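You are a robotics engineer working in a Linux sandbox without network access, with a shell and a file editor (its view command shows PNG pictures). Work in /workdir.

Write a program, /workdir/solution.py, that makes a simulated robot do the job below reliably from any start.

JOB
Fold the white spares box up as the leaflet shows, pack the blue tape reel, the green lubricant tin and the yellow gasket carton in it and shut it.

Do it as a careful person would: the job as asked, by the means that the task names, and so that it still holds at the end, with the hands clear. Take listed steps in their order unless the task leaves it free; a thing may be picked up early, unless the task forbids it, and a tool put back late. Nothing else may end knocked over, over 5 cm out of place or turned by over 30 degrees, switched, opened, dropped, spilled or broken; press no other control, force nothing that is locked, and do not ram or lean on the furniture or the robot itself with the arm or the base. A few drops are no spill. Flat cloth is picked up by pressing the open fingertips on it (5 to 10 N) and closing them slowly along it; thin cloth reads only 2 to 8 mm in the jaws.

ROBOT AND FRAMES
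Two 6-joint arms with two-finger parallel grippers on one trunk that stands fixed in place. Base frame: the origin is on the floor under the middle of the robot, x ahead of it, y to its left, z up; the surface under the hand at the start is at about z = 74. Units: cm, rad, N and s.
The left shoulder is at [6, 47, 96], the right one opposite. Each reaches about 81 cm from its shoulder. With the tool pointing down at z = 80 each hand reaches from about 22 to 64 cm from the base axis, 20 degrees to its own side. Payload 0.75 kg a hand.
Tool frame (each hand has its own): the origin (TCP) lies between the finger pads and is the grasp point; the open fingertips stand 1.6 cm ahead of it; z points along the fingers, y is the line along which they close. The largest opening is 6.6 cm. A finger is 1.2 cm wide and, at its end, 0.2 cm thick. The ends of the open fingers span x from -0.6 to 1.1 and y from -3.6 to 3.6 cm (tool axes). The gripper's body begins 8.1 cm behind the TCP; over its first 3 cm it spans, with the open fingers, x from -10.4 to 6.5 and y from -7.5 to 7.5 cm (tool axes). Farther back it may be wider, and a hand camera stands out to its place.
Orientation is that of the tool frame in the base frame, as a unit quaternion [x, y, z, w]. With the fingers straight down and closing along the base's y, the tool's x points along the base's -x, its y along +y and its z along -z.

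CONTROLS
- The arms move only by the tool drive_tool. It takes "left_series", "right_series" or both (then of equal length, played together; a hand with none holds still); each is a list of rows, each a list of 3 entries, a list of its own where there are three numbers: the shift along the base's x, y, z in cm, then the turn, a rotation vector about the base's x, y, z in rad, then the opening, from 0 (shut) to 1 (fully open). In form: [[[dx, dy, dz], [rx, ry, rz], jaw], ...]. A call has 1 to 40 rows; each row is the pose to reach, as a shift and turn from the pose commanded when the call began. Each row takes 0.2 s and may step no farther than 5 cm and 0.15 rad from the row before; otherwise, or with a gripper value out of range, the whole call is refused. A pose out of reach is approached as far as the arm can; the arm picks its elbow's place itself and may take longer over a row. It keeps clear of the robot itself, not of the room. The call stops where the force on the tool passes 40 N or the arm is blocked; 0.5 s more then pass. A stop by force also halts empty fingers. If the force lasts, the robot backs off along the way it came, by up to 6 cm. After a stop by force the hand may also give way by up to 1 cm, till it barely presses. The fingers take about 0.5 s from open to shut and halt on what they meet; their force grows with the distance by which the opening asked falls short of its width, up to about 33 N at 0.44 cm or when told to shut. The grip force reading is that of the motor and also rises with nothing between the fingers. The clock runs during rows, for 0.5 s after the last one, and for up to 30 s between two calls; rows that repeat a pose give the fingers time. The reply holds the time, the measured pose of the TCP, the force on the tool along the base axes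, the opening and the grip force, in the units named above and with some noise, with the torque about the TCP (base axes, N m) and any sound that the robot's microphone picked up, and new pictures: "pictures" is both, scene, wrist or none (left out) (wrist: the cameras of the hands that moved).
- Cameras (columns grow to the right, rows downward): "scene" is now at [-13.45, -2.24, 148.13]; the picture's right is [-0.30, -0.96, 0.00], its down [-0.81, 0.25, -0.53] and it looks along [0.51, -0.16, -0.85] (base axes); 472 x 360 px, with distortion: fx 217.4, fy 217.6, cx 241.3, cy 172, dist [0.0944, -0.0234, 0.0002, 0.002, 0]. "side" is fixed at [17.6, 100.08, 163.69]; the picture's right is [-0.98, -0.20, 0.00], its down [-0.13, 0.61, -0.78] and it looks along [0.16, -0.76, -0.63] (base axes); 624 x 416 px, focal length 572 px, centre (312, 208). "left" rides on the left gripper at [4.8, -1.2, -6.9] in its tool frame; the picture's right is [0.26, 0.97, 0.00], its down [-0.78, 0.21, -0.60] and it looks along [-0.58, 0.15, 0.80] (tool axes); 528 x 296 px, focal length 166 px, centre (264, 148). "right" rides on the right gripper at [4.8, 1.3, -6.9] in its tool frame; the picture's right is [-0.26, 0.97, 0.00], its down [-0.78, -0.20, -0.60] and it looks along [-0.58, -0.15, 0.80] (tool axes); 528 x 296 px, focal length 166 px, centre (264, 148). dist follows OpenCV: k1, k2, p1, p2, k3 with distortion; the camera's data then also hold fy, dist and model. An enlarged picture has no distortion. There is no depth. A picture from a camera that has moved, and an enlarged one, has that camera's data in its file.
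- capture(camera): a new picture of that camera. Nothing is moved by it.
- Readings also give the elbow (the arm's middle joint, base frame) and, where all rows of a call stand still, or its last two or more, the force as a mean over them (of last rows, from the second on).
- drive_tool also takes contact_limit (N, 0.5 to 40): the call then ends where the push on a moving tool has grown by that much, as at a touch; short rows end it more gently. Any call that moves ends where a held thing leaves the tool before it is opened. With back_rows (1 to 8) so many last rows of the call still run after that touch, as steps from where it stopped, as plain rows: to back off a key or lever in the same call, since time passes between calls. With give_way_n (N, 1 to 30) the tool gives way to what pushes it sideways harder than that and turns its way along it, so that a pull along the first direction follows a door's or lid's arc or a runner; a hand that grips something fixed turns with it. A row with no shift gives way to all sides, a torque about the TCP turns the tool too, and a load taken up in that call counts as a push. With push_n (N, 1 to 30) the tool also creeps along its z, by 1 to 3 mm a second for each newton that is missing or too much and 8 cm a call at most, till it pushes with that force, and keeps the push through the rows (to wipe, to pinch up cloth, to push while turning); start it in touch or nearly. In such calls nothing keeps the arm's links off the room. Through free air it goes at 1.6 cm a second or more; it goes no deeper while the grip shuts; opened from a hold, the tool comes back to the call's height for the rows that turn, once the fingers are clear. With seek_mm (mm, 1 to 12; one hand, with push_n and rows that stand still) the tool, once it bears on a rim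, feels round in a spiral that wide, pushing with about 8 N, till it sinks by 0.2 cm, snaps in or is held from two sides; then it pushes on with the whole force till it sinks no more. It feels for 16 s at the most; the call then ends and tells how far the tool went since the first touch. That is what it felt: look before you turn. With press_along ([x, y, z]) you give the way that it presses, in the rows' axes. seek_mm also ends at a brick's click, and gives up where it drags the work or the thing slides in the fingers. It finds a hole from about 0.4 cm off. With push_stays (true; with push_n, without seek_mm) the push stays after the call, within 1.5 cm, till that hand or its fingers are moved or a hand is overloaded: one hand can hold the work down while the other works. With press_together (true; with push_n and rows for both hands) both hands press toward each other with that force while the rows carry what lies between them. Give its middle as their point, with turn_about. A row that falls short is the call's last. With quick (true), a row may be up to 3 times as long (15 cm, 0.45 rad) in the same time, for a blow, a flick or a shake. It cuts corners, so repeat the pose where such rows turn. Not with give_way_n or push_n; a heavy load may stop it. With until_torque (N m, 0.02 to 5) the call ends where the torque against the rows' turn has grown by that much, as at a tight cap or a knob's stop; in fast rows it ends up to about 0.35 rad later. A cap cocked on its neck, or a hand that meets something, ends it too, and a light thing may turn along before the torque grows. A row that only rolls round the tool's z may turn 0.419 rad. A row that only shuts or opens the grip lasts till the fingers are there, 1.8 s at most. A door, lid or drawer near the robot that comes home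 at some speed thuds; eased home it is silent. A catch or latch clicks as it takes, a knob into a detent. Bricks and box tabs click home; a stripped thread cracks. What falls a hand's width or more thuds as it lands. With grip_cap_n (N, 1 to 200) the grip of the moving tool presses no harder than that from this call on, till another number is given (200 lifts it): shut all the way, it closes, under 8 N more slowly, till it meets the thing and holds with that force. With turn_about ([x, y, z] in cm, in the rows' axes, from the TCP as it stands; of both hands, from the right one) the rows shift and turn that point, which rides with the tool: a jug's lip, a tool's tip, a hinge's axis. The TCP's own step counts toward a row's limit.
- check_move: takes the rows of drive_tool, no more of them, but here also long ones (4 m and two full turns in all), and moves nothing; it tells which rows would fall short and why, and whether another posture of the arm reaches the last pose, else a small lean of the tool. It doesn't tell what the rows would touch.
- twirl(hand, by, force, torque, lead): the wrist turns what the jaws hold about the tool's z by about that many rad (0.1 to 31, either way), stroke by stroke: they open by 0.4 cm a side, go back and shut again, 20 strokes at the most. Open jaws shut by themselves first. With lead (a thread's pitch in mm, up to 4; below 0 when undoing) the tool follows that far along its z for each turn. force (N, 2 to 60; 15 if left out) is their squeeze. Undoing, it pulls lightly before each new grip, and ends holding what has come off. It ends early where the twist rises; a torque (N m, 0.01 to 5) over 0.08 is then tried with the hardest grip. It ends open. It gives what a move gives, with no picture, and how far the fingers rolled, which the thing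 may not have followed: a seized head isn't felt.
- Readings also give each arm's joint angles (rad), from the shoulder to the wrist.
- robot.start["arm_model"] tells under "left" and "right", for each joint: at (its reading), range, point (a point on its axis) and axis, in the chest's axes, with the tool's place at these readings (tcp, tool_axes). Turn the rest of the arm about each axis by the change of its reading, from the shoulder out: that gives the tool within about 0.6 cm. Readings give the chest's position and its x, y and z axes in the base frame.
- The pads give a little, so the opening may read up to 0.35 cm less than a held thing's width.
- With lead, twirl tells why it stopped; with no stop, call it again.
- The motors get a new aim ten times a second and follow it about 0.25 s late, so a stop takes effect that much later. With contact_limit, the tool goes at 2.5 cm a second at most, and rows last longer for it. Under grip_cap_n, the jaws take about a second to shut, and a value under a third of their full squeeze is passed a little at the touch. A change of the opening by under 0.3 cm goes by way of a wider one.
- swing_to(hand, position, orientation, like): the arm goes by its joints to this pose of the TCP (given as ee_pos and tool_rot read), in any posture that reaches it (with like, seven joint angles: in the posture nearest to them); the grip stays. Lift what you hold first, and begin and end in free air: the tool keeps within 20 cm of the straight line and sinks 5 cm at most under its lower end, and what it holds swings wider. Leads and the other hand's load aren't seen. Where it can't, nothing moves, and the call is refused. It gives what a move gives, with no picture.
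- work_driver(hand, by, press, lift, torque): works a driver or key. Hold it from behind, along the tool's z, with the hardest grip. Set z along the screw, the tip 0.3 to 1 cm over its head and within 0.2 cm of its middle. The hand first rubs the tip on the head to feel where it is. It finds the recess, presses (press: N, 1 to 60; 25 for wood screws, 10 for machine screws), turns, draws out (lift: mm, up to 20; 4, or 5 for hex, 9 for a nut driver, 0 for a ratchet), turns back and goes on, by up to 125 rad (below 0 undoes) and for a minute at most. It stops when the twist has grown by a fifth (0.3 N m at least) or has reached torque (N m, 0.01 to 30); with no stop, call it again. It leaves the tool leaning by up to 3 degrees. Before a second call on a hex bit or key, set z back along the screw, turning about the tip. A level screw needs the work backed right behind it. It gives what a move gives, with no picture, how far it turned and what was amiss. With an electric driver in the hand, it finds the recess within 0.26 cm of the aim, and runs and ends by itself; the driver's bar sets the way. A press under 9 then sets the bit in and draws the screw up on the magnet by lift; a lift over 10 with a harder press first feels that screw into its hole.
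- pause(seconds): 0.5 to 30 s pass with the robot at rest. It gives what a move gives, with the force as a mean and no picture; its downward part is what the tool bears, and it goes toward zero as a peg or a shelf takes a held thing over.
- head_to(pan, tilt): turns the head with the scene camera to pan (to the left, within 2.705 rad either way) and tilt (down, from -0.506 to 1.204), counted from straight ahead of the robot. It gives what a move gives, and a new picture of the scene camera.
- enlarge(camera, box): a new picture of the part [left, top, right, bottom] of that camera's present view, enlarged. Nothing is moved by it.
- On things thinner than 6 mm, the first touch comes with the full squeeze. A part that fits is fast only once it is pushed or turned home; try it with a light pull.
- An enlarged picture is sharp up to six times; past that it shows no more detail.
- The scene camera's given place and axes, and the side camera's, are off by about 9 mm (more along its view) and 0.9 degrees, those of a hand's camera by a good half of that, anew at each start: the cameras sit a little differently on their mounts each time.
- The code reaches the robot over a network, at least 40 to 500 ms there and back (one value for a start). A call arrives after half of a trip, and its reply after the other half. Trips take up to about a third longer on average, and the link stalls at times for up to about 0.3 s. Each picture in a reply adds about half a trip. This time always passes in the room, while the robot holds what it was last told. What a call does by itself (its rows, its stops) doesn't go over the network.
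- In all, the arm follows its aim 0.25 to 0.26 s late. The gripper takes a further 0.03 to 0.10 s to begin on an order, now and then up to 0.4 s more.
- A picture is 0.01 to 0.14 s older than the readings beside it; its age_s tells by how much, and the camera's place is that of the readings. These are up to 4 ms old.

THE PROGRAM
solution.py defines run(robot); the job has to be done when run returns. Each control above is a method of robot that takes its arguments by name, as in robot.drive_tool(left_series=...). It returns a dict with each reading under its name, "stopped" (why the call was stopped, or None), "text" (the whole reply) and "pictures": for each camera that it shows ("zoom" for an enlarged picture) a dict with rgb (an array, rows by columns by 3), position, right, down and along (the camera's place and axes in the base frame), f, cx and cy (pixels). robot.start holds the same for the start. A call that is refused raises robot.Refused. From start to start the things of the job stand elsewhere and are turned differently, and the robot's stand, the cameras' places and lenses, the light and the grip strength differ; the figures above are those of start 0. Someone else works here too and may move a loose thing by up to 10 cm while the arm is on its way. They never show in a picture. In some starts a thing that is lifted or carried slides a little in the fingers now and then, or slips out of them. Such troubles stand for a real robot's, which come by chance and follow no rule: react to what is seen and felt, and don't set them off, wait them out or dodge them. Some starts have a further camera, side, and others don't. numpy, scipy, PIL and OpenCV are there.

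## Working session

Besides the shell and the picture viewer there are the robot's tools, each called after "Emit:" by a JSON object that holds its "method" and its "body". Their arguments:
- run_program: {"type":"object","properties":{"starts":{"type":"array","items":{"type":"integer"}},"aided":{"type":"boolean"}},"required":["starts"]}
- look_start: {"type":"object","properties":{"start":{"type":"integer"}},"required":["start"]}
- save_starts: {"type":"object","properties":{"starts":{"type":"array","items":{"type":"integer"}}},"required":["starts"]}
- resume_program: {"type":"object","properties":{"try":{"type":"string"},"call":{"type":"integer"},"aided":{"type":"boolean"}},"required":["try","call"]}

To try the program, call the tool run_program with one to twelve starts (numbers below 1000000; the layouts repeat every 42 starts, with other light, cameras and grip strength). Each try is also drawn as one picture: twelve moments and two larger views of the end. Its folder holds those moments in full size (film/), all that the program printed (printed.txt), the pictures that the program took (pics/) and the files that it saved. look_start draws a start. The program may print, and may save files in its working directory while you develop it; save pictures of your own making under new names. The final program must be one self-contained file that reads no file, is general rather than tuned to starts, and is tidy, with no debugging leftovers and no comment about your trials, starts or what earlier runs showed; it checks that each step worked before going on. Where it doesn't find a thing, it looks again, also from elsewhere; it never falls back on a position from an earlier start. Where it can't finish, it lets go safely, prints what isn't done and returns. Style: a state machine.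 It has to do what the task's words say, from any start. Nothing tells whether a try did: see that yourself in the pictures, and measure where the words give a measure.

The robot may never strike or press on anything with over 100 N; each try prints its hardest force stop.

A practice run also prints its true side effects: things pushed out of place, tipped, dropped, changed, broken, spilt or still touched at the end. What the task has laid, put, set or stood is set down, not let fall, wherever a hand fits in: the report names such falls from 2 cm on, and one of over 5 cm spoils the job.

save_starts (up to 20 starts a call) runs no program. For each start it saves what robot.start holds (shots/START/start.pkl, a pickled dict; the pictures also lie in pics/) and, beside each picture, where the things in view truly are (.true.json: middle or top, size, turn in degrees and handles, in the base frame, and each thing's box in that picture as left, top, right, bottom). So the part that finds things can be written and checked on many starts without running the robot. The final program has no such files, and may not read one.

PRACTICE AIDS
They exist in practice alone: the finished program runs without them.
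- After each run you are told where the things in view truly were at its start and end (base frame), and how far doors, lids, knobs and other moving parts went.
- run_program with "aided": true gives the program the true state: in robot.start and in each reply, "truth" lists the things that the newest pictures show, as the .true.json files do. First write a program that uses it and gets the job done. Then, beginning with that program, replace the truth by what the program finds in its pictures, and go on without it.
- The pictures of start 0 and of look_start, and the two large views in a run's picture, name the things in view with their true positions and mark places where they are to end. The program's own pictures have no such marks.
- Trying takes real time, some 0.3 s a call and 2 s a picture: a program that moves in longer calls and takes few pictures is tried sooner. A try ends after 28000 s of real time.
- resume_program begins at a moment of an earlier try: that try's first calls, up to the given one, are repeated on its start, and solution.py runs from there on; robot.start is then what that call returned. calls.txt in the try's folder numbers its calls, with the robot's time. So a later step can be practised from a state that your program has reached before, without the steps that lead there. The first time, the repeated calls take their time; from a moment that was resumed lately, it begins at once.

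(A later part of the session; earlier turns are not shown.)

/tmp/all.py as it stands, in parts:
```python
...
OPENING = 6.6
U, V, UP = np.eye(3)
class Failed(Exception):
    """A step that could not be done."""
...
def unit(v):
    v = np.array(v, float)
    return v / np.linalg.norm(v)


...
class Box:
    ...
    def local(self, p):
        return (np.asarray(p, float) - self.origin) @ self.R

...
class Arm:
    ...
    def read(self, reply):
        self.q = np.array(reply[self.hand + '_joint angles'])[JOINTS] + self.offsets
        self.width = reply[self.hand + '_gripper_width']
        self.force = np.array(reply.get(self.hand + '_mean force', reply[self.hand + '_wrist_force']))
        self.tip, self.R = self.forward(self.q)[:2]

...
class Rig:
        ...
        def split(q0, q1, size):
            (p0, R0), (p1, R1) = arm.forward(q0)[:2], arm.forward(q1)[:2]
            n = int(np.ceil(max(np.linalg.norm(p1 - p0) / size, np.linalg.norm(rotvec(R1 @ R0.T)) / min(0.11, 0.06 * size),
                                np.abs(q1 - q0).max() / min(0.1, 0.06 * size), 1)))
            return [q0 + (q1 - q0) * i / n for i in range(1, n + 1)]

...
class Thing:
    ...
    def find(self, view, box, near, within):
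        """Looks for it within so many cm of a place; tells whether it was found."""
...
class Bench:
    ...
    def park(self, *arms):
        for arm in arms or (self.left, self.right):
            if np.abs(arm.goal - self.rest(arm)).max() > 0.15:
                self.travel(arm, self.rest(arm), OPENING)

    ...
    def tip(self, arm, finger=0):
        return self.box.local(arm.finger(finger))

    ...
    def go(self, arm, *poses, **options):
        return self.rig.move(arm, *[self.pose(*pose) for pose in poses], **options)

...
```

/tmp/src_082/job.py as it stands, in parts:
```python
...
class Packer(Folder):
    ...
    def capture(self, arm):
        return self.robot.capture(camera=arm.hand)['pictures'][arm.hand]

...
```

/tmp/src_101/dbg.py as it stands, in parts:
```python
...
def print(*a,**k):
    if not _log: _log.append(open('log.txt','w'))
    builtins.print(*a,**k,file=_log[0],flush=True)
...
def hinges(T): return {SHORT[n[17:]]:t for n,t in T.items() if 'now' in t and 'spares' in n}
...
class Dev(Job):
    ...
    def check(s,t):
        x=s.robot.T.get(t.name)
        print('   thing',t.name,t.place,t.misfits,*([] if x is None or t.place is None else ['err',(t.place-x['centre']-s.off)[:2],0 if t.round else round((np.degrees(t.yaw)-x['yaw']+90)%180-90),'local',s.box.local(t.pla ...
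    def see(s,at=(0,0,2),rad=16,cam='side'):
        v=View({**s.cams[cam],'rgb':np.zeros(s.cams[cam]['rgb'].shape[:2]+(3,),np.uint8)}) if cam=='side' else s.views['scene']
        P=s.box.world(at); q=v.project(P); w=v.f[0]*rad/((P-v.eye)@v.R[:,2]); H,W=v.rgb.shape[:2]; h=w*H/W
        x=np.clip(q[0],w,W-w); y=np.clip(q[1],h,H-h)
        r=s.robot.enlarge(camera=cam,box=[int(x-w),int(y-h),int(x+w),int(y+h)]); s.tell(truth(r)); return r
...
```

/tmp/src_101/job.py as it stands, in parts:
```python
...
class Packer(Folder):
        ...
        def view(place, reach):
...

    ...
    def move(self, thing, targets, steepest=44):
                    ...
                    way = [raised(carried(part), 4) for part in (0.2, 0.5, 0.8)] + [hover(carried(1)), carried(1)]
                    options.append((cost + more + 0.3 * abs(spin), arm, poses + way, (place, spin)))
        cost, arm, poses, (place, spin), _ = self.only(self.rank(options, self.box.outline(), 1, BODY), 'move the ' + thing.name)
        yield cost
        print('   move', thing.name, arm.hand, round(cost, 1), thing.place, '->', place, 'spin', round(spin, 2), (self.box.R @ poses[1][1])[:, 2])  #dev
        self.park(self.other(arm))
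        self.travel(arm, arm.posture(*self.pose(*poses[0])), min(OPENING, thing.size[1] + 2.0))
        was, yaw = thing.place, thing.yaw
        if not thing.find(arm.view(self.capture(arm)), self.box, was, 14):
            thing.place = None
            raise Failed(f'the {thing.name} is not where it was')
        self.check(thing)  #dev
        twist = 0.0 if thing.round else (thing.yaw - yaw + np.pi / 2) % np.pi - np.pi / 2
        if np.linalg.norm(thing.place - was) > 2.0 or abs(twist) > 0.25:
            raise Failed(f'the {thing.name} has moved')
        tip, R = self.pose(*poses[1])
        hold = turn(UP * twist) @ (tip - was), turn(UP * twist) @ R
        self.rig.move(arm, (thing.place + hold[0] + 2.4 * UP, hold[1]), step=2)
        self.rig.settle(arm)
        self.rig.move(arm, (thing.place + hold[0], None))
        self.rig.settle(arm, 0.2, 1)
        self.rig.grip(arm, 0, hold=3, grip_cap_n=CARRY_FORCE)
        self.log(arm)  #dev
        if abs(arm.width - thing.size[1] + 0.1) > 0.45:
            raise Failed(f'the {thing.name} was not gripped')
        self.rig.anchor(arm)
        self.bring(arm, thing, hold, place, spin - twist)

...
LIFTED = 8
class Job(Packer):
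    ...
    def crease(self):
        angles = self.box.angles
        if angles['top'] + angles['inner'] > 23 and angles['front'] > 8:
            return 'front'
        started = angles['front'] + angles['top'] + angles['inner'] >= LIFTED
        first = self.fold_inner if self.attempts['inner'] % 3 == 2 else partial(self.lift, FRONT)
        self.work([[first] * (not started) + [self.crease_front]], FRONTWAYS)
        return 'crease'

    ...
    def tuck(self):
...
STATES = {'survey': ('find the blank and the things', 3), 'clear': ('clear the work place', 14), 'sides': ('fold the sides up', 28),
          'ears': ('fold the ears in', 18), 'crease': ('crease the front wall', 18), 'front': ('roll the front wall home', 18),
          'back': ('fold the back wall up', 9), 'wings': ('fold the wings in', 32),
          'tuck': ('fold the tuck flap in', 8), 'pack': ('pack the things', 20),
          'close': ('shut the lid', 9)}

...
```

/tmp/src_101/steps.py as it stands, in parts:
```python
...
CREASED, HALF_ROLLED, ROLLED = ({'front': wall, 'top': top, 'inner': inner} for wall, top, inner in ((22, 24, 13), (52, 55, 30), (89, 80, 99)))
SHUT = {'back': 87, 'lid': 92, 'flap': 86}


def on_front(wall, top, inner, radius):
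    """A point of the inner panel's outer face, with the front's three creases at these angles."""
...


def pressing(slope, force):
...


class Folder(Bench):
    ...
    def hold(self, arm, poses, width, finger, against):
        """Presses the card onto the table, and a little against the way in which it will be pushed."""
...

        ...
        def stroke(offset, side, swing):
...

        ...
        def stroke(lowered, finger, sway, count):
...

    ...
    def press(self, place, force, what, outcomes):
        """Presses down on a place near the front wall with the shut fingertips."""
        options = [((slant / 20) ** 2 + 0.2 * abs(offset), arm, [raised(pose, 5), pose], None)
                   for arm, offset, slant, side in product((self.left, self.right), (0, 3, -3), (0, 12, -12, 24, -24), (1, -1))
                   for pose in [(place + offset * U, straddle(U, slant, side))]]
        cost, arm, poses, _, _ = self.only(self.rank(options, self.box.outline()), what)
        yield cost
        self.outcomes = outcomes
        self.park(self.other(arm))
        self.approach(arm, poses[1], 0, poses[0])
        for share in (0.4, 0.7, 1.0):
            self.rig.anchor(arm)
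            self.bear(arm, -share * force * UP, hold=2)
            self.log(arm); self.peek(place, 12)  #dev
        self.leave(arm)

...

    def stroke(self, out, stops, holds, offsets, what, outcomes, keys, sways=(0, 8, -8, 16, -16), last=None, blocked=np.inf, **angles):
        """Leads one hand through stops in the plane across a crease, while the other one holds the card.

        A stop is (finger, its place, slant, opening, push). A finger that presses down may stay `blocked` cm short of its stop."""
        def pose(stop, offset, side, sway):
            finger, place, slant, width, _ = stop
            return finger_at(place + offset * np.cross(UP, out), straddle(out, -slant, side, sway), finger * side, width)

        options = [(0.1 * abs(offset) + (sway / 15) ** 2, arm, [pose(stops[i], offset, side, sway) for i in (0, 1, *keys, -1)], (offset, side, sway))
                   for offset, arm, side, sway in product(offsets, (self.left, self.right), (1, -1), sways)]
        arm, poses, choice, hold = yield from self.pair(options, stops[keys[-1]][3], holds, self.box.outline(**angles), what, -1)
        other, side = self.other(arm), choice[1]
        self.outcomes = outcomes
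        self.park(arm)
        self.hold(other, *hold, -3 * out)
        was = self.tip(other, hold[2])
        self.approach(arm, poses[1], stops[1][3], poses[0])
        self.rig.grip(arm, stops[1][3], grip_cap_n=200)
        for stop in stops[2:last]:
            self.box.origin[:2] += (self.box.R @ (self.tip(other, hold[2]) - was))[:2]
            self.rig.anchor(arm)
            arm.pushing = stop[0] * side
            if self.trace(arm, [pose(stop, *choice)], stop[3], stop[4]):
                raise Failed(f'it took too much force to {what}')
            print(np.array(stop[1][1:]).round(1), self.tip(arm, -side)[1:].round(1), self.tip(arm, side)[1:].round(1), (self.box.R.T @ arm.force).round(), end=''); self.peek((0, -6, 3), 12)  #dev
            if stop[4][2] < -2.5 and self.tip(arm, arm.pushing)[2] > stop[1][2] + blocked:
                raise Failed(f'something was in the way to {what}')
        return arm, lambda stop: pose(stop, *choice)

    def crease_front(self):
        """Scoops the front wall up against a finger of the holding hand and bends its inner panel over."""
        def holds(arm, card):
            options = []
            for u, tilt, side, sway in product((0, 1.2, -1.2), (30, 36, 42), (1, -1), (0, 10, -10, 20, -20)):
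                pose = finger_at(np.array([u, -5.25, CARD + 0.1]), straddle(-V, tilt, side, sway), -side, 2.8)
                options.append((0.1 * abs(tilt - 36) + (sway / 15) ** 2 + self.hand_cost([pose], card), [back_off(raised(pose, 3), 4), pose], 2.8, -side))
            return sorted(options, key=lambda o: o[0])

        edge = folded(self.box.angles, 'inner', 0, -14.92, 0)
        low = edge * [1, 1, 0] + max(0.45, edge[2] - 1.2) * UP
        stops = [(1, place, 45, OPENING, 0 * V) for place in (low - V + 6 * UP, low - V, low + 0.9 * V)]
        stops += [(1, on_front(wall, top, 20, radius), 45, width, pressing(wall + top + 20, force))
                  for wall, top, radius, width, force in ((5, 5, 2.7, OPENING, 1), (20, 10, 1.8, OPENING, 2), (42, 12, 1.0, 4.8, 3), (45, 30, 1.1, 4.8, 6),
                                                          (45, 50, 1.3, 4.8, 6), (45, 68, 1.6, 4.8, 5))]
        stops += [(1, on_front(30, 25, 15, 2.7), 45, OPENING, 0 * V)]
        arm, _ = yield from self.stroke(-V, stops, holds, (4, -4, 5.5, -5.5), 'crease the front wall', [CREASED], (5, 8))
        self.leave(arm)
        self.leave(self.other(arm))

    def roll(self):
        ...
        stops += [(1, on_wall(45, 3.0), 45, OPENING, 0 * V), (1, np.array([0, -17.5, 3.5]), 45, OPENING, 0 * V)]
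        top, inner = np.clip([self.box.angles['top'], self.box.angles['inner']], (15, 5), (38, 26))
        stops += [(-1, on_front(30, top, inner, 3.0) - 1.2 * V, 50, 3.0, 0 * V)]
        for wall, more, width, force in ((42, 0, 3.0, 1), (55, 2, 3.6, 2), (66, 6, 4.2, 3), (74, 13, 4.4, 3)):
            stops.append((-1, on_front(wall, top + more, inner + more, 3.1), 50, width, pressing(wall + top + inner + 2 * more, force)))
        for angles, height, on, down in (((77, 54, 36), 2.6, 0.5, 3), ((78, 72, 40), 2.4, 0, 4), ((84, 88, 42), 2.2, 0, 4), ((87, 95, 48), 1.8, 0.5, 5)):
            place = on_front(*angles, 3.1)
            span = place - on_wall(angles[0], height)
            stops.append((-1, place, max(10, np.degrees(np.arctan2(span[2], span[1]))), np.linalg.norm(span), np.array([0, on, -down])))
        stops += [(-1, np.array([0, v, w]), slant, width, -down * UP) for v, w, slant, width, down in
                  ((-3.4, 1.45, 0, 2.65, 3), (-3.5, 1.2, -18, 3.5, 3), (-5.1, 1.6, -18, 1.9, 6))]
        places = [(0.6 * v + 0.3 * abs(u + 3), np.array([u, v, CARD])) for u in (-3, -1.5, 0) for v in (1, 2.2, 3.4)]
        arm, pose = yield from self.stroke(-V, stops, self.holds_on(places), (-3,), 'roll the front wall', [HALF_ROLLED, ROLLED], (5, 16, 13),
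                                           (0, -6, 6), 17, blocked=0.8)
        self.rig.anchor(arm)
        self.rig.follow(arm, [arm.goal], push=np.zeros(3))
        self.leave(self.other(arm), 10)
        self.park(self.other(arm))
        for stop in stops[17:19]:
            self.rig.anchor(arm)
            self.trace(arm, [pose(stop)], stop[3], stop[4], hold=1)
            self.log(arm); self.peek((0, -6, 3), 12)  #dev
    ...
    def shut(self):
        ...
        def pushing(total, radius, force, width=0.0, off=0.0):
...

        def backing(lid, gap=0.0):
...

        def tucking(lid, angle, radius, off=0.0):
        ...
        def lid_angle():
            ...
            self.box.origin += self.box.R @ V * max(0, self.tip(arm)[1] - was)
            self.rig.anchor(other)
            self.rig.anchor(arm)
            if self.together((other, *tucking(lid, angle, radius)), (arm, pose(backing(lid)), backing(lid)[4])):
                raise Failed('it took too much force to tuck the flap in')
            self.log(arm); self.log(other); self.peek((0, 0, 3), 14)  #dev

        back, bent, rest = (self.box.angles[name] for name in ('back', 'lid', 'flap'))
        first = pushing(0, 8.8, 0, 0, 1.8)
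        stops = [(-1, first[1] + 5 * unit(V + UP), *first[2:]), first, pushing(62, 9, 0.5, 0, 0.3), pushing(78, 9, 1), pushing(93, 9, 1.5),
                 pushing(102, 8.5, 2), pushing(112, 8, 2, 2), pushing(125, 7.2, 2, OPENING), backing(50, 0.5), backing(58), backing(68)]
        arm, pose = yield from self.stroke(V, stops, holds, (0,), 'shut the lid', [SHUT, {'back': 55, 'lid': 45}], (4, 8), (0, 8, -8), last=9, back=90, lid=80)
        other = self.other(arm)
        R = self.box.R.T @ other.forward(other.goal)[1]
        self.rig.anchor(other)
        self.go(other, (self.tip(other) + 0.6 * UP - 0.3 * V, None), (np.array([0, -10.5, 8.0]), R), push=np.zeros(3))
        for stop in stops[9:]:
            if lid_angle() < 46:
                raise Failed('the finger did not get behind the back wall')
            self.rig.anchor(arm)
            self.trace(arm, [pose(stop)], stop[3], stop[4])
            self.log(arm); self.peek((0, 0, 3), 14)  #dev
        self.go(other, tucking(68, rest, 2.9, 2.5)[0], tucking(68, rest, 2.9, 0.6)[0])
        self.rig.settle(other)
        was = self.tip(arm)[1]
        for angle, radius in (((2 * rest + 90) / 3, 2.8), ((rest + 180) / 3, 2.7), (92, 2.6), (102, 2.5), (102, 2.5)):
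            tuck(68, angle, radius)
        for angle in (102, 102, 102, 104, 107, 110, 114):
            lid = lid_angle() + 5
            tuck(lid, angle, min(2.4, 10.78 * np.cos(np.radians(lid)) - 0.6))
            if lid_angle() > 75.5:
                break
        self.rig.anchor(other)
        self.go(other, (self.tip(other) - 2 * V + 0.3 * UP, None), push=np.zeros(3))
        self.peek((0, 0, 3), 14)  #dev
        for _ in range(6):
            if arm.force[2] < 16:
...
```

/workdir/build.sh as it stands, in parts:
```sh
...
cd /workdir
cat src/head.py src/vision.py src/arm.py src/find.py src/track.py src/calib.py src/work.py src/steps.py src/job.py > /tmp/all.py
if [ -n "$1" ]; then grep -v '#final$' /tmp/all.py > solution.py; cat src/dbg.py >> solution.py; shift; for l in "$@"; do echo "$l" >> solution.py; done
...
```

```bash
cd /workdir; python3 - <<'P'
import re
p='src/steps.py'; s=open(p).read()
def rep(a,b,n=1):
    global s
    assert s.count(a)==n,(a,s.count(a)); s=s.replace(a,b)
rep("""                 pushing(102, 8.5, 2), pushing(112, 8, 2, 2), pushing(125, 7.2, 2, OPENING), backing(50, 0.5), backing(58), backing(68)]
        arm, pose = yield from self.stroke(V, stops, holds, (0,), 'shut the lid', [SHUT, {'back': 55, 'lid': 45}], (4, 8), (0, 8, -8), last=9, back=90, lid=80)
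        other = self.other(arm)
""","""                 pushing(102, 8.5, 2), pushing(112, 8, 2, 2), pushing(122, 5.8, 2.5, OPENING), backing(48, 1.7), backing(52, 0.4), backing(58), backing(ajar)]
        arm, pose = yield from self.stroke(V, stops, holds, (0,), 'shut the lid', [SHUT, {'back': 55, 'lid': 45}], (4, 9), (0, 8, -8), last=10, back=90, lid=80)
        other = self.other(arm)
""")
rep("""        first = pushing(0, 8.8, 0, 0, 1.8)
""","""        ajar = 64 - 2 * (self.attempts['lid'] % 3)      # the lid's angle while the flap is pushed in over the front wall
        first = pushing(0, 8.8, 0, 0, 1.8)
""")
rep("""        for stop in stops[9:]:
            if lid_angle() < 46:""","""        for stop in stops[10:]:
            if lid_angle() < 48.5:""")
rep("""        self.go(other, tucking(68, rest, 2.9, 2.5)[0], tucking(68, rest, 2.9, 0.6)[0])
""","""        self.attempts['lid'] += 1
        self.go(other, tucking(ajar, rest, 2.9, 2.5)[0], tucking(ajar, rest, 2.9, 0.6)[0])
""")
rep("""(92, 2.6), (102, 2.5), (102, 2.5)):
            tuck(68, angle, radius)
        for angle in (102, 102, 102, 104, 107, 110, 114):
""","""(92, 2.6), (102, 2.5), (106, 2.5)):
            tuck(ajar, angle, radius)
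        for angle in (106, 106, 104, 104, 104, 107, 110, 114):
""")
rep("""        low = edge * [1, 1, 0] + max(0.45, edge[2] - 1.2) * UP
        stops = [(1, place, 45, OPENING, 0 * V) for place in (low - V + 6 * UP, low - V, low + 0.9 * V)]
        stops += [(1, on_front(wall, top, 20, radius), 45, width, pressing(wall + top + 20, force))
                  for wall, top, radius, width, force in ((5, 5, 2.7, OPENING, 1), (20, 10, 1.8, OPENING, 2), (42, 12, 1.0, 4.8, 3), (45, 30, 1.1, 4.8, 6),
                                                          (45, 50, 1.3, 4.8, 6), (45, 68, 1.6, 4.8, 5))]
        stops += [(1, on_front(30, 25, 15, 2.7), 45, OPENING, 0 * V)]
        arm, _ = yield from self.stroke(-V, stops, holds, (4, -4, 5.5, -5.5), 'crease the front wall', [CREASED], (5, 8))
""","""        low = edge * [1, 1, 0] + max(0.1, edge[2] - 1.4) * UP
        farther = 0.3 + 0.3 * (self.attempts['top'] % 3)
        stops = [(1, low + shift, 45, OPENING, push) for shift, push in
                 ((6 * UP - V, 0 * V), (0.35 * UP - V, 0 * V), (-0.8 * V, -4 * UP), (0.8 * V, V - 3 * UP))]
        stops += [(1, on_front(wall, top, 20, radius + farther * (wall > 40)), 45, width, pressing(wall + top + 20, force))
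                  for wall, top, radius, width, force in ((5, 5, 2.8, OPENING, 1), (20, 10, 1.9, OPENING, 2), (42, 12, 1.0, 4.8, 3), (45, 30, 1.1, 4.8, 5),
                                                          (45, 50, 1.3, 4.8, 5), (45, 68, 1.6, 4.8, 5))]
        stops += [(1, on_front(30, 25, 15, 2.7), 45, OPENING, 0 * V)]
        arm, _ = yield from self.stroke(-V, stops, holds, (4, -4, 5.5, -5.5), 'crease the front wall', [CREASED], (6, 9))
        self.attempts['top'] += 1
""")
open(p,'w').write(s)
p='src/job.py'; s=open(p).read()
rep("""        if not thing.find(arm.view(self.capture(arm)), self.box, was, 14):
            thing.place = None
            raise Failed(f'the {thing.name} is not where it was')
        self.check(thing)  #dev
""","""        if not thing.find(arm.view(self.capture(arm)), self.box, was, 14):
            self.attempts[thing.name] += 1
            if self.attempts[thing.name] % 2:      # once the head's camera has found it again, that will do
                thing.place = None
                raise Failed(f'the {thing.name} is not where it was')
        self.check(thing)  #dev
""")
rep("""            raise Failed(f'the {thing.name} was not gripped')
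""","""            thing.place = None
            raise Failed(f'the {thing.name} was not gripped')
""")
rep("""        if angles['top'] + angles['inner'] > 23 and angles['front'] > 8:
""","""        if angles['front'] > 8 and (angles['top'] + angles['inner'] > 23 or self.attempts['top'] > 3):
""")
open(p,'w').write(s)
P
sed -n 60,120p src/dbg.py; cat build.sh
```

```text
            if VISION is True: raise
            lost=True
        T=s.robot.T; s.outcomes=before[1]; s.tell(T); s.outcomes=[]; s.stale=False
        tb=true_box(T,{**s.box.angles,**{k:h['now'] for k,h in hinges(T).items()}},s.box.origin[2]) if 'white spares box' in T else None
        if tb: tb.origin+=s.off
        pack=lambda b:b and (b.origin,b.yaw,b.angles)
        save(dict(n=n,before=pack(before[0]),outcomes=before[1],fixed=s.fixed,true=pack(tb),got=pack(s.box),listed=list(hinges(T)),shots=s.shots,T=T),f'look{n:04d}')
        if tb:
            e=s.box.spot-tb.spot; e[2]=(e[2]+180)%360-180; bad={k:round(s.box.angles[k]-tb.angles[k]) for k in hinges(T) if abs(s.box.angles[k]-tb.angles[k])>3}
            gross=lost or np.abs(e/[1.0,1.0,12,12]).max()>1 or max([abs(v) for k,v in bad.items() if k not in('top','inner','flap')],default=0)>16
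            print('   VISION','GROSS' if gross else 'err',e.round(1),bad,f'{time.process_time()-t0:.0f}s')
            if (gross and VISION=='rescue') or not VISION: s.box=tb
        else: print('   got',s.box.spot.round(1),{k:round(s.box.angles[k]) for k in unsure})
    def turn(s,state):
        print(f'== {state} call {s.robot.n} t {s.rig.reply["time"]:.0f} real {time.time()-s.robot.t0:.0f} spot',s.box and s.box.spot.round(1))
        if s.clutter is not None and not os.path.exists('base.pkl'): save((s.clutter,s.zone,s.views['scene']),'base')
        if s.cal: s.cal.shots=[]
        keep=s.robot,s.clutter,getattr(s,'zone',None),s.views,s.rig.reply,s.scene; s.shots=[]
        s.robot=s.rig.robot=s.clutter=s.zone=s.views=s.scene=None; s.rig.reply={k:v for k,v in keep[4].items() if k!='pictures'}
        col=[t.colour for t in s.things]
        for t in s.things: t.colour=None
        save((s,state),f'ck{keep[0].n:04d}')
        for t,c in zip(s.things,col): t.colour=c
        s.robot,s.clutter,s.zone,s.views,s.rig.reply,s.scene=keep; s.rig.robot=s.robot
        if STOP and STOP(s,state): s.finish(state,{}); raise Halt()
    def finish(s,state,turns):
        builtins.print(state,'real',round(time.time()-s.robot.t0),' '.join(f'{k}{v}' for k,v in turns.items()))
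class Halt(Exception): pass
class Tap:
    def __init__(s,robot,n=0): s.r=robot; s.n=n; s.start=robot.start; s.Refused=robot.Refused; s.T=truth(robot.start); s.t0=time.time()
    def __getattr__(s,k):
        f=getattr(s.r,k)
        def g(**a):
            s.n+=1; r=f(**a); s.T.update(truth(r))
            for l in r.get('text','').split('\n'):
                if k!='check_move' and any(w in l for w in ('sound','hear','click','thud','short','reach','meet')): print('   SOUND',s.n,l[:200])
            if r.get('stopped'): print('   STOP',s.n,r['stopped'][:110])
            return r
        return g
def register():
    import types
    m=sys.modules['sol']=types.ModuleType('sol')
    for k,v in list(globals().items()):
        if isinstance(v,type) and v.__module__ in (__name__,'sol'): v.__module__='sol'; setattr(m,k,v)
def begin(robot):
    register()
    if RESUME is None: return Dev(Tap(robot)),'survey'
    def ck(r): return pickle.load(open(f'/workdir/runs/{r[0]}/ck{r[1]:04d}.pkl','rb'))
    R=min(RESUME,key=lambda r:abs(ck(r)[0].rig.reply['time']-robot.start['time'])); n=R[1]; print('resume',R)
    b,state=ck(R); b.clutter,b.zone,scene=pickle.load(open(f'/workdir/runs/{R[0]}/base.pkl','rb')); b.views={'scene':scene}
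    for t,f in zip(b.things,things()): t.colour=f.colour
    b.robot=b.rig.robot=Tap(robot,n); b.rig.take(robot.start); b.stale=True
    for a in (b.left,b.right): b.rig.anchor(a)
    for t,f in zip(b.things,things()): t.slot=f.slot
    return b,state if len(R)==2 else R[2]
_run=run
def run(robot):
    try: _run(robot)
    except Halt: pass
    except Exception:
        print(traceback.format_exc()); builtins.print('CRASH',traceback.format_exc()[-300:])
#!/bin/bash
# build.sh            -> final program;  build.sh dev [settings] -> development build
cd /workdir
cat src/head.py src/vision.py src/arm.py src/find.py src/track.py src/calib.py src/work.py src/steps.py src/job.py > /tmp/all.py
if [ -n "$1" ]; then grep -v '#final$' /tmp/all.py > solution.py; cat src/dbg.py >> solution.py; shift; for l in "$@"; do echo "$l" >> solution.py; done
else grep -v '#dev$' /tmp/all.py | sed 's/  #final$//' > solution.py; fi
python3 -c "import ast;ast.parse(open('/workdir/solution.py').read())"
```

```bash
cd /workdir; python3 - <<'P'
p='src/job.py'; s=open(p).read()
def rep(a,b,n=1):
    global s
    assert s.count(a)==n,(a,s.count(a)); s=s.replace(a,b)
rep("""        if not thing.find(arm.view(self.capture(arm)), self.box, was, 14):
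            self.attempts[thing.name] += 1
            if self.attempts[thing.name] % 2:      # once the head's camera has found it again, that will do
                thing.place = None
                raise Failed(f'the {thing.name} is not where it was')
""","""        seen = thing.find(arm.view(self.capture(arm)), self.box, was, 14)
        self.attempts[thing.name] = 0 if seen else self.attempts[thing.name] + 1
        if self.attempts[thing.name] % 2:      # once the head's camera has found it again, that will do
            thing.place = None
            raise Failed(f'the {thing.name} is not where it was')
""")
open(p,'w').write(s)
P
cat > src/exp_roll.py <<'P'
def _peek(s,at=(0,0,2),rad=17):
    if s.state not in PEEK: return
    cam='side' if 'side' in s.cams else 'scene'; s.robot.T={}
    tell=s.tell; s.tell=lambda T:None; s.see((0,-4,3),15,cam)
    if not {'top','inner','front'}<=set(hinges(s.robot.T)) and cam=='side': s.see((0,-4,3),15,'scene')
    del s.tell
    T=s.robot.T; b=T.get('white spares box'); H=hinges(T)
    print('  #',s.robot.n,b and f"c{np.round(s.box.local(np.array(b['centre'])+s.off),1)} y{b['yaw']:.0f} t{b['tilt']}",' '.join(f"{H[k]['now']:.0f}" if k in H else '-' for k in ('front','top','inner')),'| s',' '.join(f"{H[k]['now']:.1f}" if k in H else '-' for k in ('sideL','sideR')),'e',' '.join(f"{H[k]['now']:.0f}" if k in H else '-' for k in ('earFL','earFR')))
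def _peek2(s,at=(0,0,2),rad=17):
    if s.state=='close': s.see(at,rad,'side' if 'side' in s.cams else 'scene')
    else: _peek(s)
Dev.peek=_peek2
_turn=Dev.turn
def _t(s,state): s.state=state; _turn(s,state)
Dev.turn=_t
PEEK=('front','crease')
P
grep "== crease" runs/092_start14/log.txt | cut -c1-40
./build.sh dev "VISION=True" "$(cat src/exp_roll.py)" "RESUME=[('092_start13',370),('092_start14',547),('092_start6',1116),('092_start6',1058)]" "STOP=lambda s,state: state=='back' or s.attempts['top']>3 or s.attempts['lid']>2"
```

```text
== crease call 452 t 1177 real 1002 spot
== crease call 464 t 1232 real 1050 spot
== crease call 482 t 1278 real 1092 spot
== crease call 496 t 1312 real 1120 spot
== crease call 515 t 1358 real 1162 spot
== crease call 547 t 1439 real 1237 spot
== crease call 577 t 1500 real 1296 spot
== crease call 605 t 1561 real 1351 spot
```

Emit:
{"method": "resume_program", "body": {"try": "092_start13", "call": 370, "aided": true}}

```text
start 13: the program ran to its end; ended at 1128 s after 138 calls; force stops 1, the hardest at 44 N; side effects: none; picture: runs/093_start13/film.png
truly, at the start (base frame, cm): white spares box middle [32.1, 16.6, 74.1], turned -111.0 degrees; blue tape reel middle [24.4, -3.4, 74.8], turned -88.0 degrees; white spares box inside top [32.3, 16.5, 74.3], turned -111.0 degrees; green lubricant tin middle [41.9, -6.0, 74.9], turned 123.0 degrees; yellow gasket carton middle [51.9, -3.2, 74.9], turned -156.0 degrees; white spares box right back ear middle [35.6, 3.2, 74.1], turned to 0.0 degrees (shut 90.0, open 0.0); white spares box right lid wing middle [43.4, 1.4, 74.1], turned to 0.0 degrees (shut 90.0, open 0.0); black diffuser middle [31.1, -24.2, 75.2], turned -90.0 degrees; white spares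 box right side middle [28.1, 6.0, 74.1], turned to 0.0 degrees (shut 90.0, open 0.0); black diffuser middle [39.9, -24.2, 75.2], turned -90.0 degrees; black diffuser middle [22.3, -24.2, 75.2], turned -90.0 degrees; black diffuser middle [48.7, -24.2, 75.2], turned -90.0 degrees; white spares box back wall middle [39.7, 13.7, 74.1], turned to -0.0 degrees (shut 90.0, open 0.0); white spares box right front ear middle [20.4, 9.0, 74.1], turned to -0.0 degrees (shut 90.0, open 0.0); white spares box lid middle [46.8, 11.0, 74.1], turned to -0.0 degrees (shut 90.0, open 0.0); white spares box front wall middle [24.6, 19.5, 74.1], turned to -0.0 degrees (shut 90.0, open 0.0)
truly, at the end (base frame, cm): white spares box middle [34.4, 7.9, 74.1], turned 3.0 degrees; blue tape reel middle [55.2, -17.8, 74.8], turned -165.0 degrees; white spares box inside top [34.4, 8.1, 74.3], turned 3.0 degrees; green lubricant tin middle [49.0, -40.1, 74.9], turned 123.0 degrees; yellow gasket carton middle [63.7, -17.8, 74.9], turned -172.0 degrees; black thumb knob middle [32.8, 41.8, 74.9], turned -90.0 degrees; blue valve cap middle [40.0, 41.8, 75.7], turned -90.0 degrees; cream impeller middle [31.1, -33.0, 75.0], turned -73.0 degrees; black thumb knob middle [32.8, 48.2, 74.9], turned -90.0 degrees; clamp bridge middle [25.8, 45.0, 74.7], turned 0.0 degrees; blue valve cap middle [40.0, 48.2, 75.7], turned -90.0 degrees; black diffuser middle [31.1, -24.2, 75.2], turned -90.0 degrees; cream impeller middle [39.9, -33.0, 75.0], turned -56.0 degrees; white spares box lid flap middle [33.2, 30.6, 74.2], turned to 0.0 degrees (shut 90.0, open 0.0); black diffuser middle [39.9, -24.2, 75.2], turned -90.0 degrees; blue valve cap middle [46.8, 41.8, 75.7], turned -90.0 degrees
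truly, parts that move: white spares box right back ear turns from 90 (shut) to 0 (open) degrees: 0 at the start, 0 to 2.3 on the way, 0.8 at the end; white spares box right lid wing turns from 90 (shut) to 0 (open) degrees: 0 at the start, 0 to 0.5 on the way, 0.3 at the end; white spares box right side turns from 90 (shut) to 0 (open) degrees: 0 at the start, -0.3 to 13.6 on the way, 0.4 at the end; white spares box back wall turns from 90 (shut) to 0 (open) degrees: -0 at the start, -0.1 to 2.5 on the way, 0 at the end; white spares box right front ear turns from 90 (shut) to 0 (open) degrees: -0 at the start, -0 to 1.4 on the way, 0.5 at the end; white spares box lid turns from 90 (shut) to 0 (open) degrees: -0 at the start, -0.3 to 0.1 on the way, 0 at the end; white spares box front wall turns from 90 (shut) to 0 (open) degrees: -0 at the start, -0.2 to 90.6 on the way, 89.4 at the end; white spares box left front ear turns from 90 (shut) to 0 (open) degrees: -0 at the start, -75.5 to 156.2 on the way, 89.6 at the end
back real 195
```

```bash
cd /workdir; cut -c1-200 runs/093_start13/log.txt | head -60
```

```text
resume ('092_start13', 370)
   track False 0.06
   track False 0.05
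   track True 0.88
   see 377 ([35.4, 1.8, 74.2], -89.0, 0) 
   VISION err [-0.  -0.1 -0.1  0. ] {} 15s
== crease call 377 t 897 real 18 spot [ 34.5   2.  -89.1   0. ]
      price [34.  5.  0.  0.] 3.2
    carry the box left 3.0 [-9.08  2.5   2.19] [-0.03  0.   -1.  ] (array([34.,  5.,  0.,  0.]), 0, 0.5)
 l [-8.87  2.54  2.35] goal [-9.08  2.5   2.19] F [0. 0. 3.] w 0.18 ff 33.5
 l [-5.62 -9.57  2.37] goal [-5.68 -9.53  2.19] F [ 1. -1. 11.] w 0.18 ff 33.0
   track False 0.89
   see 390 ([34.8, 4.6, 74.1], 0.0, 0) 
   VISION err [-0.   0.  -0.1  0. ] {} 0s
== crease call 390 t 942 real 40 spot [34.   4.9 -0.1  0. ]
      price None 3.2
   lift inner right 1.4 [-2.   -8.96  0.28] -1 0
 r [ -2.02 -15.51   0.08] [-2.09 -9.01  0.41] goal [ -2.   -12.24   0.09] F [-0.  3. 28.] w 6.51 ff 0.1
 r [ -2.02 -15.51   0.08] [-2.09 -9.01  0.41] goal [ -2.   -12.24   0.09] F [-0.  3. 28.] w 6.51 ff 0.1
 r [ -2.03 -15.23   0.1 ] [-2.1  -9.34  0.39] goal [ -2.   -12.24   0.09] F [-2. -2. 29.] w 5.9 ff 12.8
 r [ -2.06 -15.24   0.44] [-2.13 -9.42  0.38] goal [ -2.1  -12.29   0.28] F [-4. -3. 26.] w 5.82 ff 16.6
 r [ -2.04 -15.17   1.23] [-2.12 -9.39  0.39] goal [ -2.1  -12.19   0.68] F [-4. -7. 27.] w 5.84 ff 14.4
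  # 398 c[ 0.  -0.2  0.2] y0 t0 -0 8 8 | s 92.1 0.0 e 84 1
 r [ -2.04 -14.79   2.22] [-2.09 -9.36  0.46] goal [ -2.1  -12.07   1.22] F [ -4. -12.  28.] w 5.71 ff 13.9
  # 400 c[ 0.  -0.2  0.2] y0 t0 -0 14 15 | s 92.1 0.0 e 84 1
 r [ -2.08 -14.12   2.97] [-2.04 -9.38  0.41] goal [ -2.1  -11.79   1.69] F [ -6. -16.  28.] w 5.39 ff 12.8
  # 402 c[ 0.1 -0.2  0.2] y-1 t0 -0 12 32 | s 92.1 0.0 e 84 1
   track False 0.9
   see 409 ([34.8, 4.7, 74.2], -1.0, 0) sideR 0 earFR 1 inner 11
   VISION err [-0.  -0.   0.2  0. ] {} 1s
== crease call 409 t 980 real 69 spot [33.9  4.9 -0.4  0. ]
      price None 3.2
   pair crease the front wall right [3.2 2.2 0.6 2.4] [ 5.5 -1.  -8. ] hold [ 0.   -6.38  1.2 ] [ 0.   -0.59 -0.81] 2.8
[-15.7   0.1] [-11.2   5. ] [-15.8   0.4] [-8. -6. 12.]  # 419 c[-0.   0.   0.1] y0 t0 0 0 11 | s 91.1 0.1 e 83 1
[-14.1   0.1] [-10.6   5. ] [-15.2   0.4] [-10. -12.  10.]  # 421 c[ 0.  -0.   0.1] y0 t0 0 0 11 | s 91.1 0.1 e 83 1
[-13.3   1.9] [-7.8  5.9] [-12.4   1.2] [-0. -3. -4.]  # 423 c[ 0.  -0.   0.1] y0 t0 8 5 18 | s 91.1 0.1 e 83 1
[-11.9   3.3] [-6.9  7.9] [-11.5   3.2] [ 1. -1. -6.]  # 425 c[0.  0.  0.1] y0 t0 24 6 18 | s 90.0 0.1 e 84 1
[-10.    4.8] [-6.5  8.4] [-9.9  5. ] [-1. -6. -6.]  # 427 c[0.  0.  0.1] y0 t0 45 8 18 | s 88.6 0.1 e 85 1
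[-9.1  5.2] [-5.7  8.6] [-9.2  5.1] [ -7. -16.   3.]  # 429 c[0.  0.1 0.1] y0 t0 46 23 26 | s 88.6 0.1 e 85 1
[-8.4  5.4] [-4.9  8.5] [-8.3  5.2] [ -9. -14.   3.]  # 431 c[-0.1  0.1  0.1] y0 t0 46 50 26 | s 88.6 0.1 e 85 1
[-7.5  5.3] [-4.5  8.5] [-8.   5.1] [-11. -18.   7.]  # 433 c[-0.1  0.2  0.1] y3 t0 44 52 23 | s 88.6 0.1 e 85 1
[-11.1   5.3] [-6.1 10.2] [-10.7   5.5] [ 5.  3. -3.]  # 435 c[-0.4  0.1  0.1] y3 t0 29 28 14 | s 88.6 0.1 e 85 1
   track False 0.83
   see 443 ([34.6, 5.1, 74.1], 3.0, 0) earBR 0 front 22 top 25 inner 13
   VISION err [-0.1  0.   0.   0. ] {'inner': 12, 'top': -17} 6s
== crease call 443 t 1027 real 112 spot [33.7  5.4  2.9  0. ]
== front call 443 t 1027 real 112 spot [33.7  5.4  2.9  0. ]
      price None 9.6
   pair roll the front wall right [9.3 4.6 3.7 2. ] [-3 -1  6] hold [0.   3.4  0.43] [-0.31 -0.43 -0.85] 5.0
[-9.1  0.9] [-4.5  5.5] [-9.2  0.9] [-4. -4.  2.]  # 455 c[ 0.1 -0.1  0.1] y3 t0 22 25 13 | s 88.6 0.2 e 85 1
[-8.7  1.9] [-4.   6.5] [-8.6  1.8] [ 1. -1. -4.]  # 457 c[ 0.1 -0.1  0.3] y3 t1 33 25 13 | s 88.6 0.2 e 85 1
[-7.7  2.9] [-3.3  7.2] [-8.   2.6] [-1. -6. -5.]  # 459 c[ 0.1 -0.1  0.3] y3 t2 44 25 13 | s 88.6 0.2 e 85 1
[-6.4  3.4] [-1.8  8.1] [-6.4  3.4] [-4. -9.  1.]  # 461 c[0.  0.  0.4] y3 t2 83 25 13 | s 88.2 0.2 e 89 -
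[-8.1  2.2] [-3.1  7.3] [-7.7  2.6] [-0.  0.  2.]  # 463 c[0.  0.  0.2] y3 t1 56 25 13 | s 88.2 0.2 e 89 -
[-17.5   3.5] [-12.7   8.4] [-17.3   3.8] [ 3.  3. -3.]  # 465 c[ 0.1 -0.1  0.1] y3 t0 39 24 13 | s 88.2 0.2 e 89 -
[-12.4   5.5] [-12.7   5.3] [-14.6   3.1] [-2. -3.  3.]  # 467 c[ 0.1 -0.1  0.1] y3 t0 39 24 13 | s 88.2 0.2 e 89 -
[-10.    6.6] [-9.9  6.6] [-11.7   4.3] [-0. -2. -3.]  # 469 c[ 0.1 -0.1  0.1] y3 t0 47 24 13 | s 88.2 0.2 e 89 -
[-8.2  7.4] [-8.   7.6] [-10.3   4.9] [-4. -5.  1.]  # 471 c[ 0.1 -0.1  0.1] y3 t0 61 26 13 | s 88.2 0.2 e 89 -
[-6.3  7.5] [-6.2  7.4] [-8.8  4.2] [-3. -5.  6.]  # 473 c[ 0.1 -0.1  0.1] y3 t0 67 38 19 | s 88.2 0.2 e 89 -
[-4.7  7. ] [-4.8  6.9] [-7.7  3.5] [-3. -4.  5.]  # 475 c[ 0.  -0.1  0.1] y3 t0 75 44 22 | s 88.2 0.2 e 89 -
```

```bash
cd /workdir; python3 - <<'P'
p='src/steps.py'; s=open(p).read()
def rep(a,b,n=1):
    global s
    assert s.count(a)==n,(a,s.count(a)); s=s.replace(a,b)
rep("""sways=(0, 8, -8, 16, -16), last=None, blocked=np.inf, **angles):""","""sways=(0, 8, -8, 16, -16), last=None, **angles):""")
rep("""        A stop is (finger, its place, slant, opening, push). A finger that presses down may stay `blocked` cm short of its stop.\"\"\"
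        def pose(stop, offset, side, sway):
            finger, place, slant, width, _ = stop
""","""        A stop is (finger, its place, slant, opening, push), and may add how far short of it, along the push, the finger may stay.\"\"\"
        def pose(stop, offset, side, sway):
            finger, place, slant, width = stop[:4]
""")
rep("""        self.outcomes = outcomes
        self.park(arm)
        self.hold(other, *hold, -3 * out)
""","""        self.outcomes = outcomes
        self.attempts[what] += 1
        self.park(arm)
        self.hold(other, *hold, -3 * out)
""")
rep("""            if stop[4][2] < -2.5 and self.tip(arm, arm.pushing)[2] > stop[1][2] + blocked:
""","""            if any((stop[1] - self.tip(arm, arm.pushing)) @ unit(stop[4]) > short for short in stop[5:]):
""")
rep("""np.linalg.norm(span), np.array([0, on, -down])))""","""np.linalg.norm(span), np.array([0, on, -down]), 0.85))""")
rep("""(0, -6, 6), 17, blocked=0.8)""","""(0, -6, 6), 17)""")
rep("""        low = edge * [1, 1, 0] + max(0.1, edge[2] - 1.4) * UP
        farther = 0.3 + 0.3 * (self.attempts['top'] % 3)
        stops = [(1, low + shift, 45, OPENING, push) for shift, push in
                 ((6 * UP - V, 0 * V), (0.35 * UP - V, 0 * V), (-0.8 * V, -4 * UP), (0.8 * V, V - 3 * UP))]
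""","""        low = edge * [1, 1, 0] + max(0.45, edge[2] - 1.2) * UP
        farther = 0.3 + 0.3 * (self.attempts[CREASING] % 3)
        stops = [(1, place, 45, OPENING, 0 * V) for place in (low - V + 6 * UP, low - V, low + 0.8 * V)]
        stops += [(1, low + 0.9 * V, 45, OPENING, V, 0.75)]
""")
rep("""((5, 5, 2.8, OPENING, 1), (20, 10, 1.9, OPENING, 2)""","""((5, 5, 2.7, OPENING, 1), (20, 10, 1.8, OPENING, 2)""")
rep("""(4, -4, 5.5, -5.5), 'crease the front wall', [CREASED], (6, 9))
        self.attempts['top'] += 1
""","""(4, -4, 5.5, -5.5), CREASING, [CREASED], (6, 9))
""")
rep("""self.attempts['lid'] % 3""","""self.attempts[CLOSING] % 3""")
rep("""        self.attempts['lid'] += 1
""","")
rep("""(0,), 'shut the lid', [SHUT""","""(0,), CLOSING, [SHUT""")
rep("""SHUT = {'back': 87, 'lid': 92, 'flap': 86}
""","""SHUT = {'back': 87, 'lid': 92, 'flap': 86}
CREASING, CLOSING = 'crease the front wall', 'shut the lid'
""")
open(p,'w').write(s)
p='src/job.py'; s=open(p).read()
rep("""        angles = self.box.angles
        if angles['front'] > 8 and (angles['top'] + angles['inner'] > 23 or self.attempts['top'] > 3):
            return 'front'
        started = angles['front'] + angles['top'] + angles['inner'] >= LIFTED
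""","""        angles, tries = self.box.angles, self.attempts[CREASING]
        if angles['front'] > 8 and (angles['top'] + angles['inner'] > 23 or tries > 4):
            return 'front'
        started = angles['front'] + angles['top'] + angles['inner'] >= LIFTED + 3 * (tries % 2)
""")
rep("""'crease': ('crease the front wall', 18)""","""'crease': (CREASING, 24)""")
rep("""'close': ('shut the lid', 9)""","""'close': (CLOSING, 12)""")
open(p,'w').write(s)
P
grep -h -A22 "pair roll" runs/092_start{7,9,15,18,19,21,22,24,6}/log.txt | grep -E "^\[-[2-5]\.[0-9] +[2-6]\." | sed -E 's/#.*//' | awk '{print}' | python3 -c "
import sys,re
for l in sys.stdin:
    g=[list(map(float,x.split())) for x in re.findall(r'\[(.*?)\]',l)]
    print(round(g[1][1]-g[0][1],1),round(g[0][0]-g[1][0],1),end=' | ')
"
./build.sh dev "VISION=True" "$(cat src/exp_roll.py)" "RESUME=[('092_start6',1116),('092_start6',1058)]" "STOP=lambda s,state: s.attempts[CLOSING]>1"
```

```text
0.2 0.1 | -0.3 0.1 | 0.1 0.0 | 0.3 -0.2 | 0.0 0.3 | -0.3 0.2 | 0.1 -0.2 | 0.6 -0.1 | 0.0 0.3 | -0.1 0.2 | 0.0 0.0 | -0.1 0.5 | 0.1 0.2 | -0.5 0.6 | 0.0 0.0 | 0.4 0.3 | 0.1 0.1 | 0.1 0.1 | 0.2 -0.2 | 0.1 -0.1 | 0.1 -0.1 | -0.3 0.1 | 0.0 -0.3 | 0.4 0.2 | 0.0 0.1 | -0.1 0.2 | 0.1 -0.3 | 0.7 -0.2 | 0.1 0.4 | -0.2 0.2 | 0.1 -0.1 | 0.1 -0.2 | 0.1 0.0 | -0.1 0.3 | -0.1 -0.1 | 0.1 0.0 | 
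```

```bash
cd /workdir; ./build.sh dev "VISION='rescue'"; OMP_NUM_THREADS=1 timeout 500 python3 tools/mock.py 091_start7 2>&1 | tail -5; grep -E "^==|Could|Trace|Error" /tmp/mock/log.txt | cut -c1-90 | awk '{print $1,$2,$3,$4,$5,$6,$7,$8,$9,$10,$11}' | tail -22
cat >> src/exp_roll.py <<'P'
_tog=Dev.together
def _tog2(s,*m):
    if s.attempts[CLOSING]==1 and int(s.robot.start['left_ee_pos'][0]*100)%5<2: raise Failed('FORCED retry')
    return _tog(s,*m)
Dev.together=_tog2
PEEK=('crease',)
P
./build.sh dev "VISION=True" "$(cat src/exp_roll.py)"
```

```text
done real 54 clear4 sides4 ears5 crease4 front3 back3 wings4 tuck3 pack5 close2
7 sim time 1213
== crease call 200 t 545 real 28 spot [34. 5.
== crease call 212 t 578 real 30 spot [34. 5.
== front call 233 t 623 real 32 spot [34. 5.
== front call 270 t 703 real 34 spot [34. 5.
== front call 278 t 722 real 34 spot [34. 5.
== back call 278 t 722 real 34 spot [34. 5.
== back call 286 t 746 real 37 spot [ 33.
== back call 307 t 792 real 39 spot [ 33.
== wings call 307 t 792 real 39 spot [ 33.
== wings call 315 t 811 real 41 spot [ 24.
== wings call 348 t 886 real 44 spot [ 24.
== wings call 379 t 955 real 46 spot [ 24.
== tuck call 379 t 955 real 46 spot [ 24.
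== tuck call 387 t 979 real 47 spot [ 32.2
== tuck call 399 t 1011 real 48 spot [ 32.2
== pack call 399 t 1011 real 48 spot [ 32.2
== pack call 407 t 1035 real 50 spot [35. 2.
== pack call 421 t 1069 real 51 spot [35. 2.
== pack call 436 t 1112 real 52 spot [35. 2.
== pack call 450 t 1146 real 53 spot [35. 2.
== close call 450 t 1146 real 53 spot [35. 2.
== close call 489 t 1213 real 54 spot [35. 2.
```

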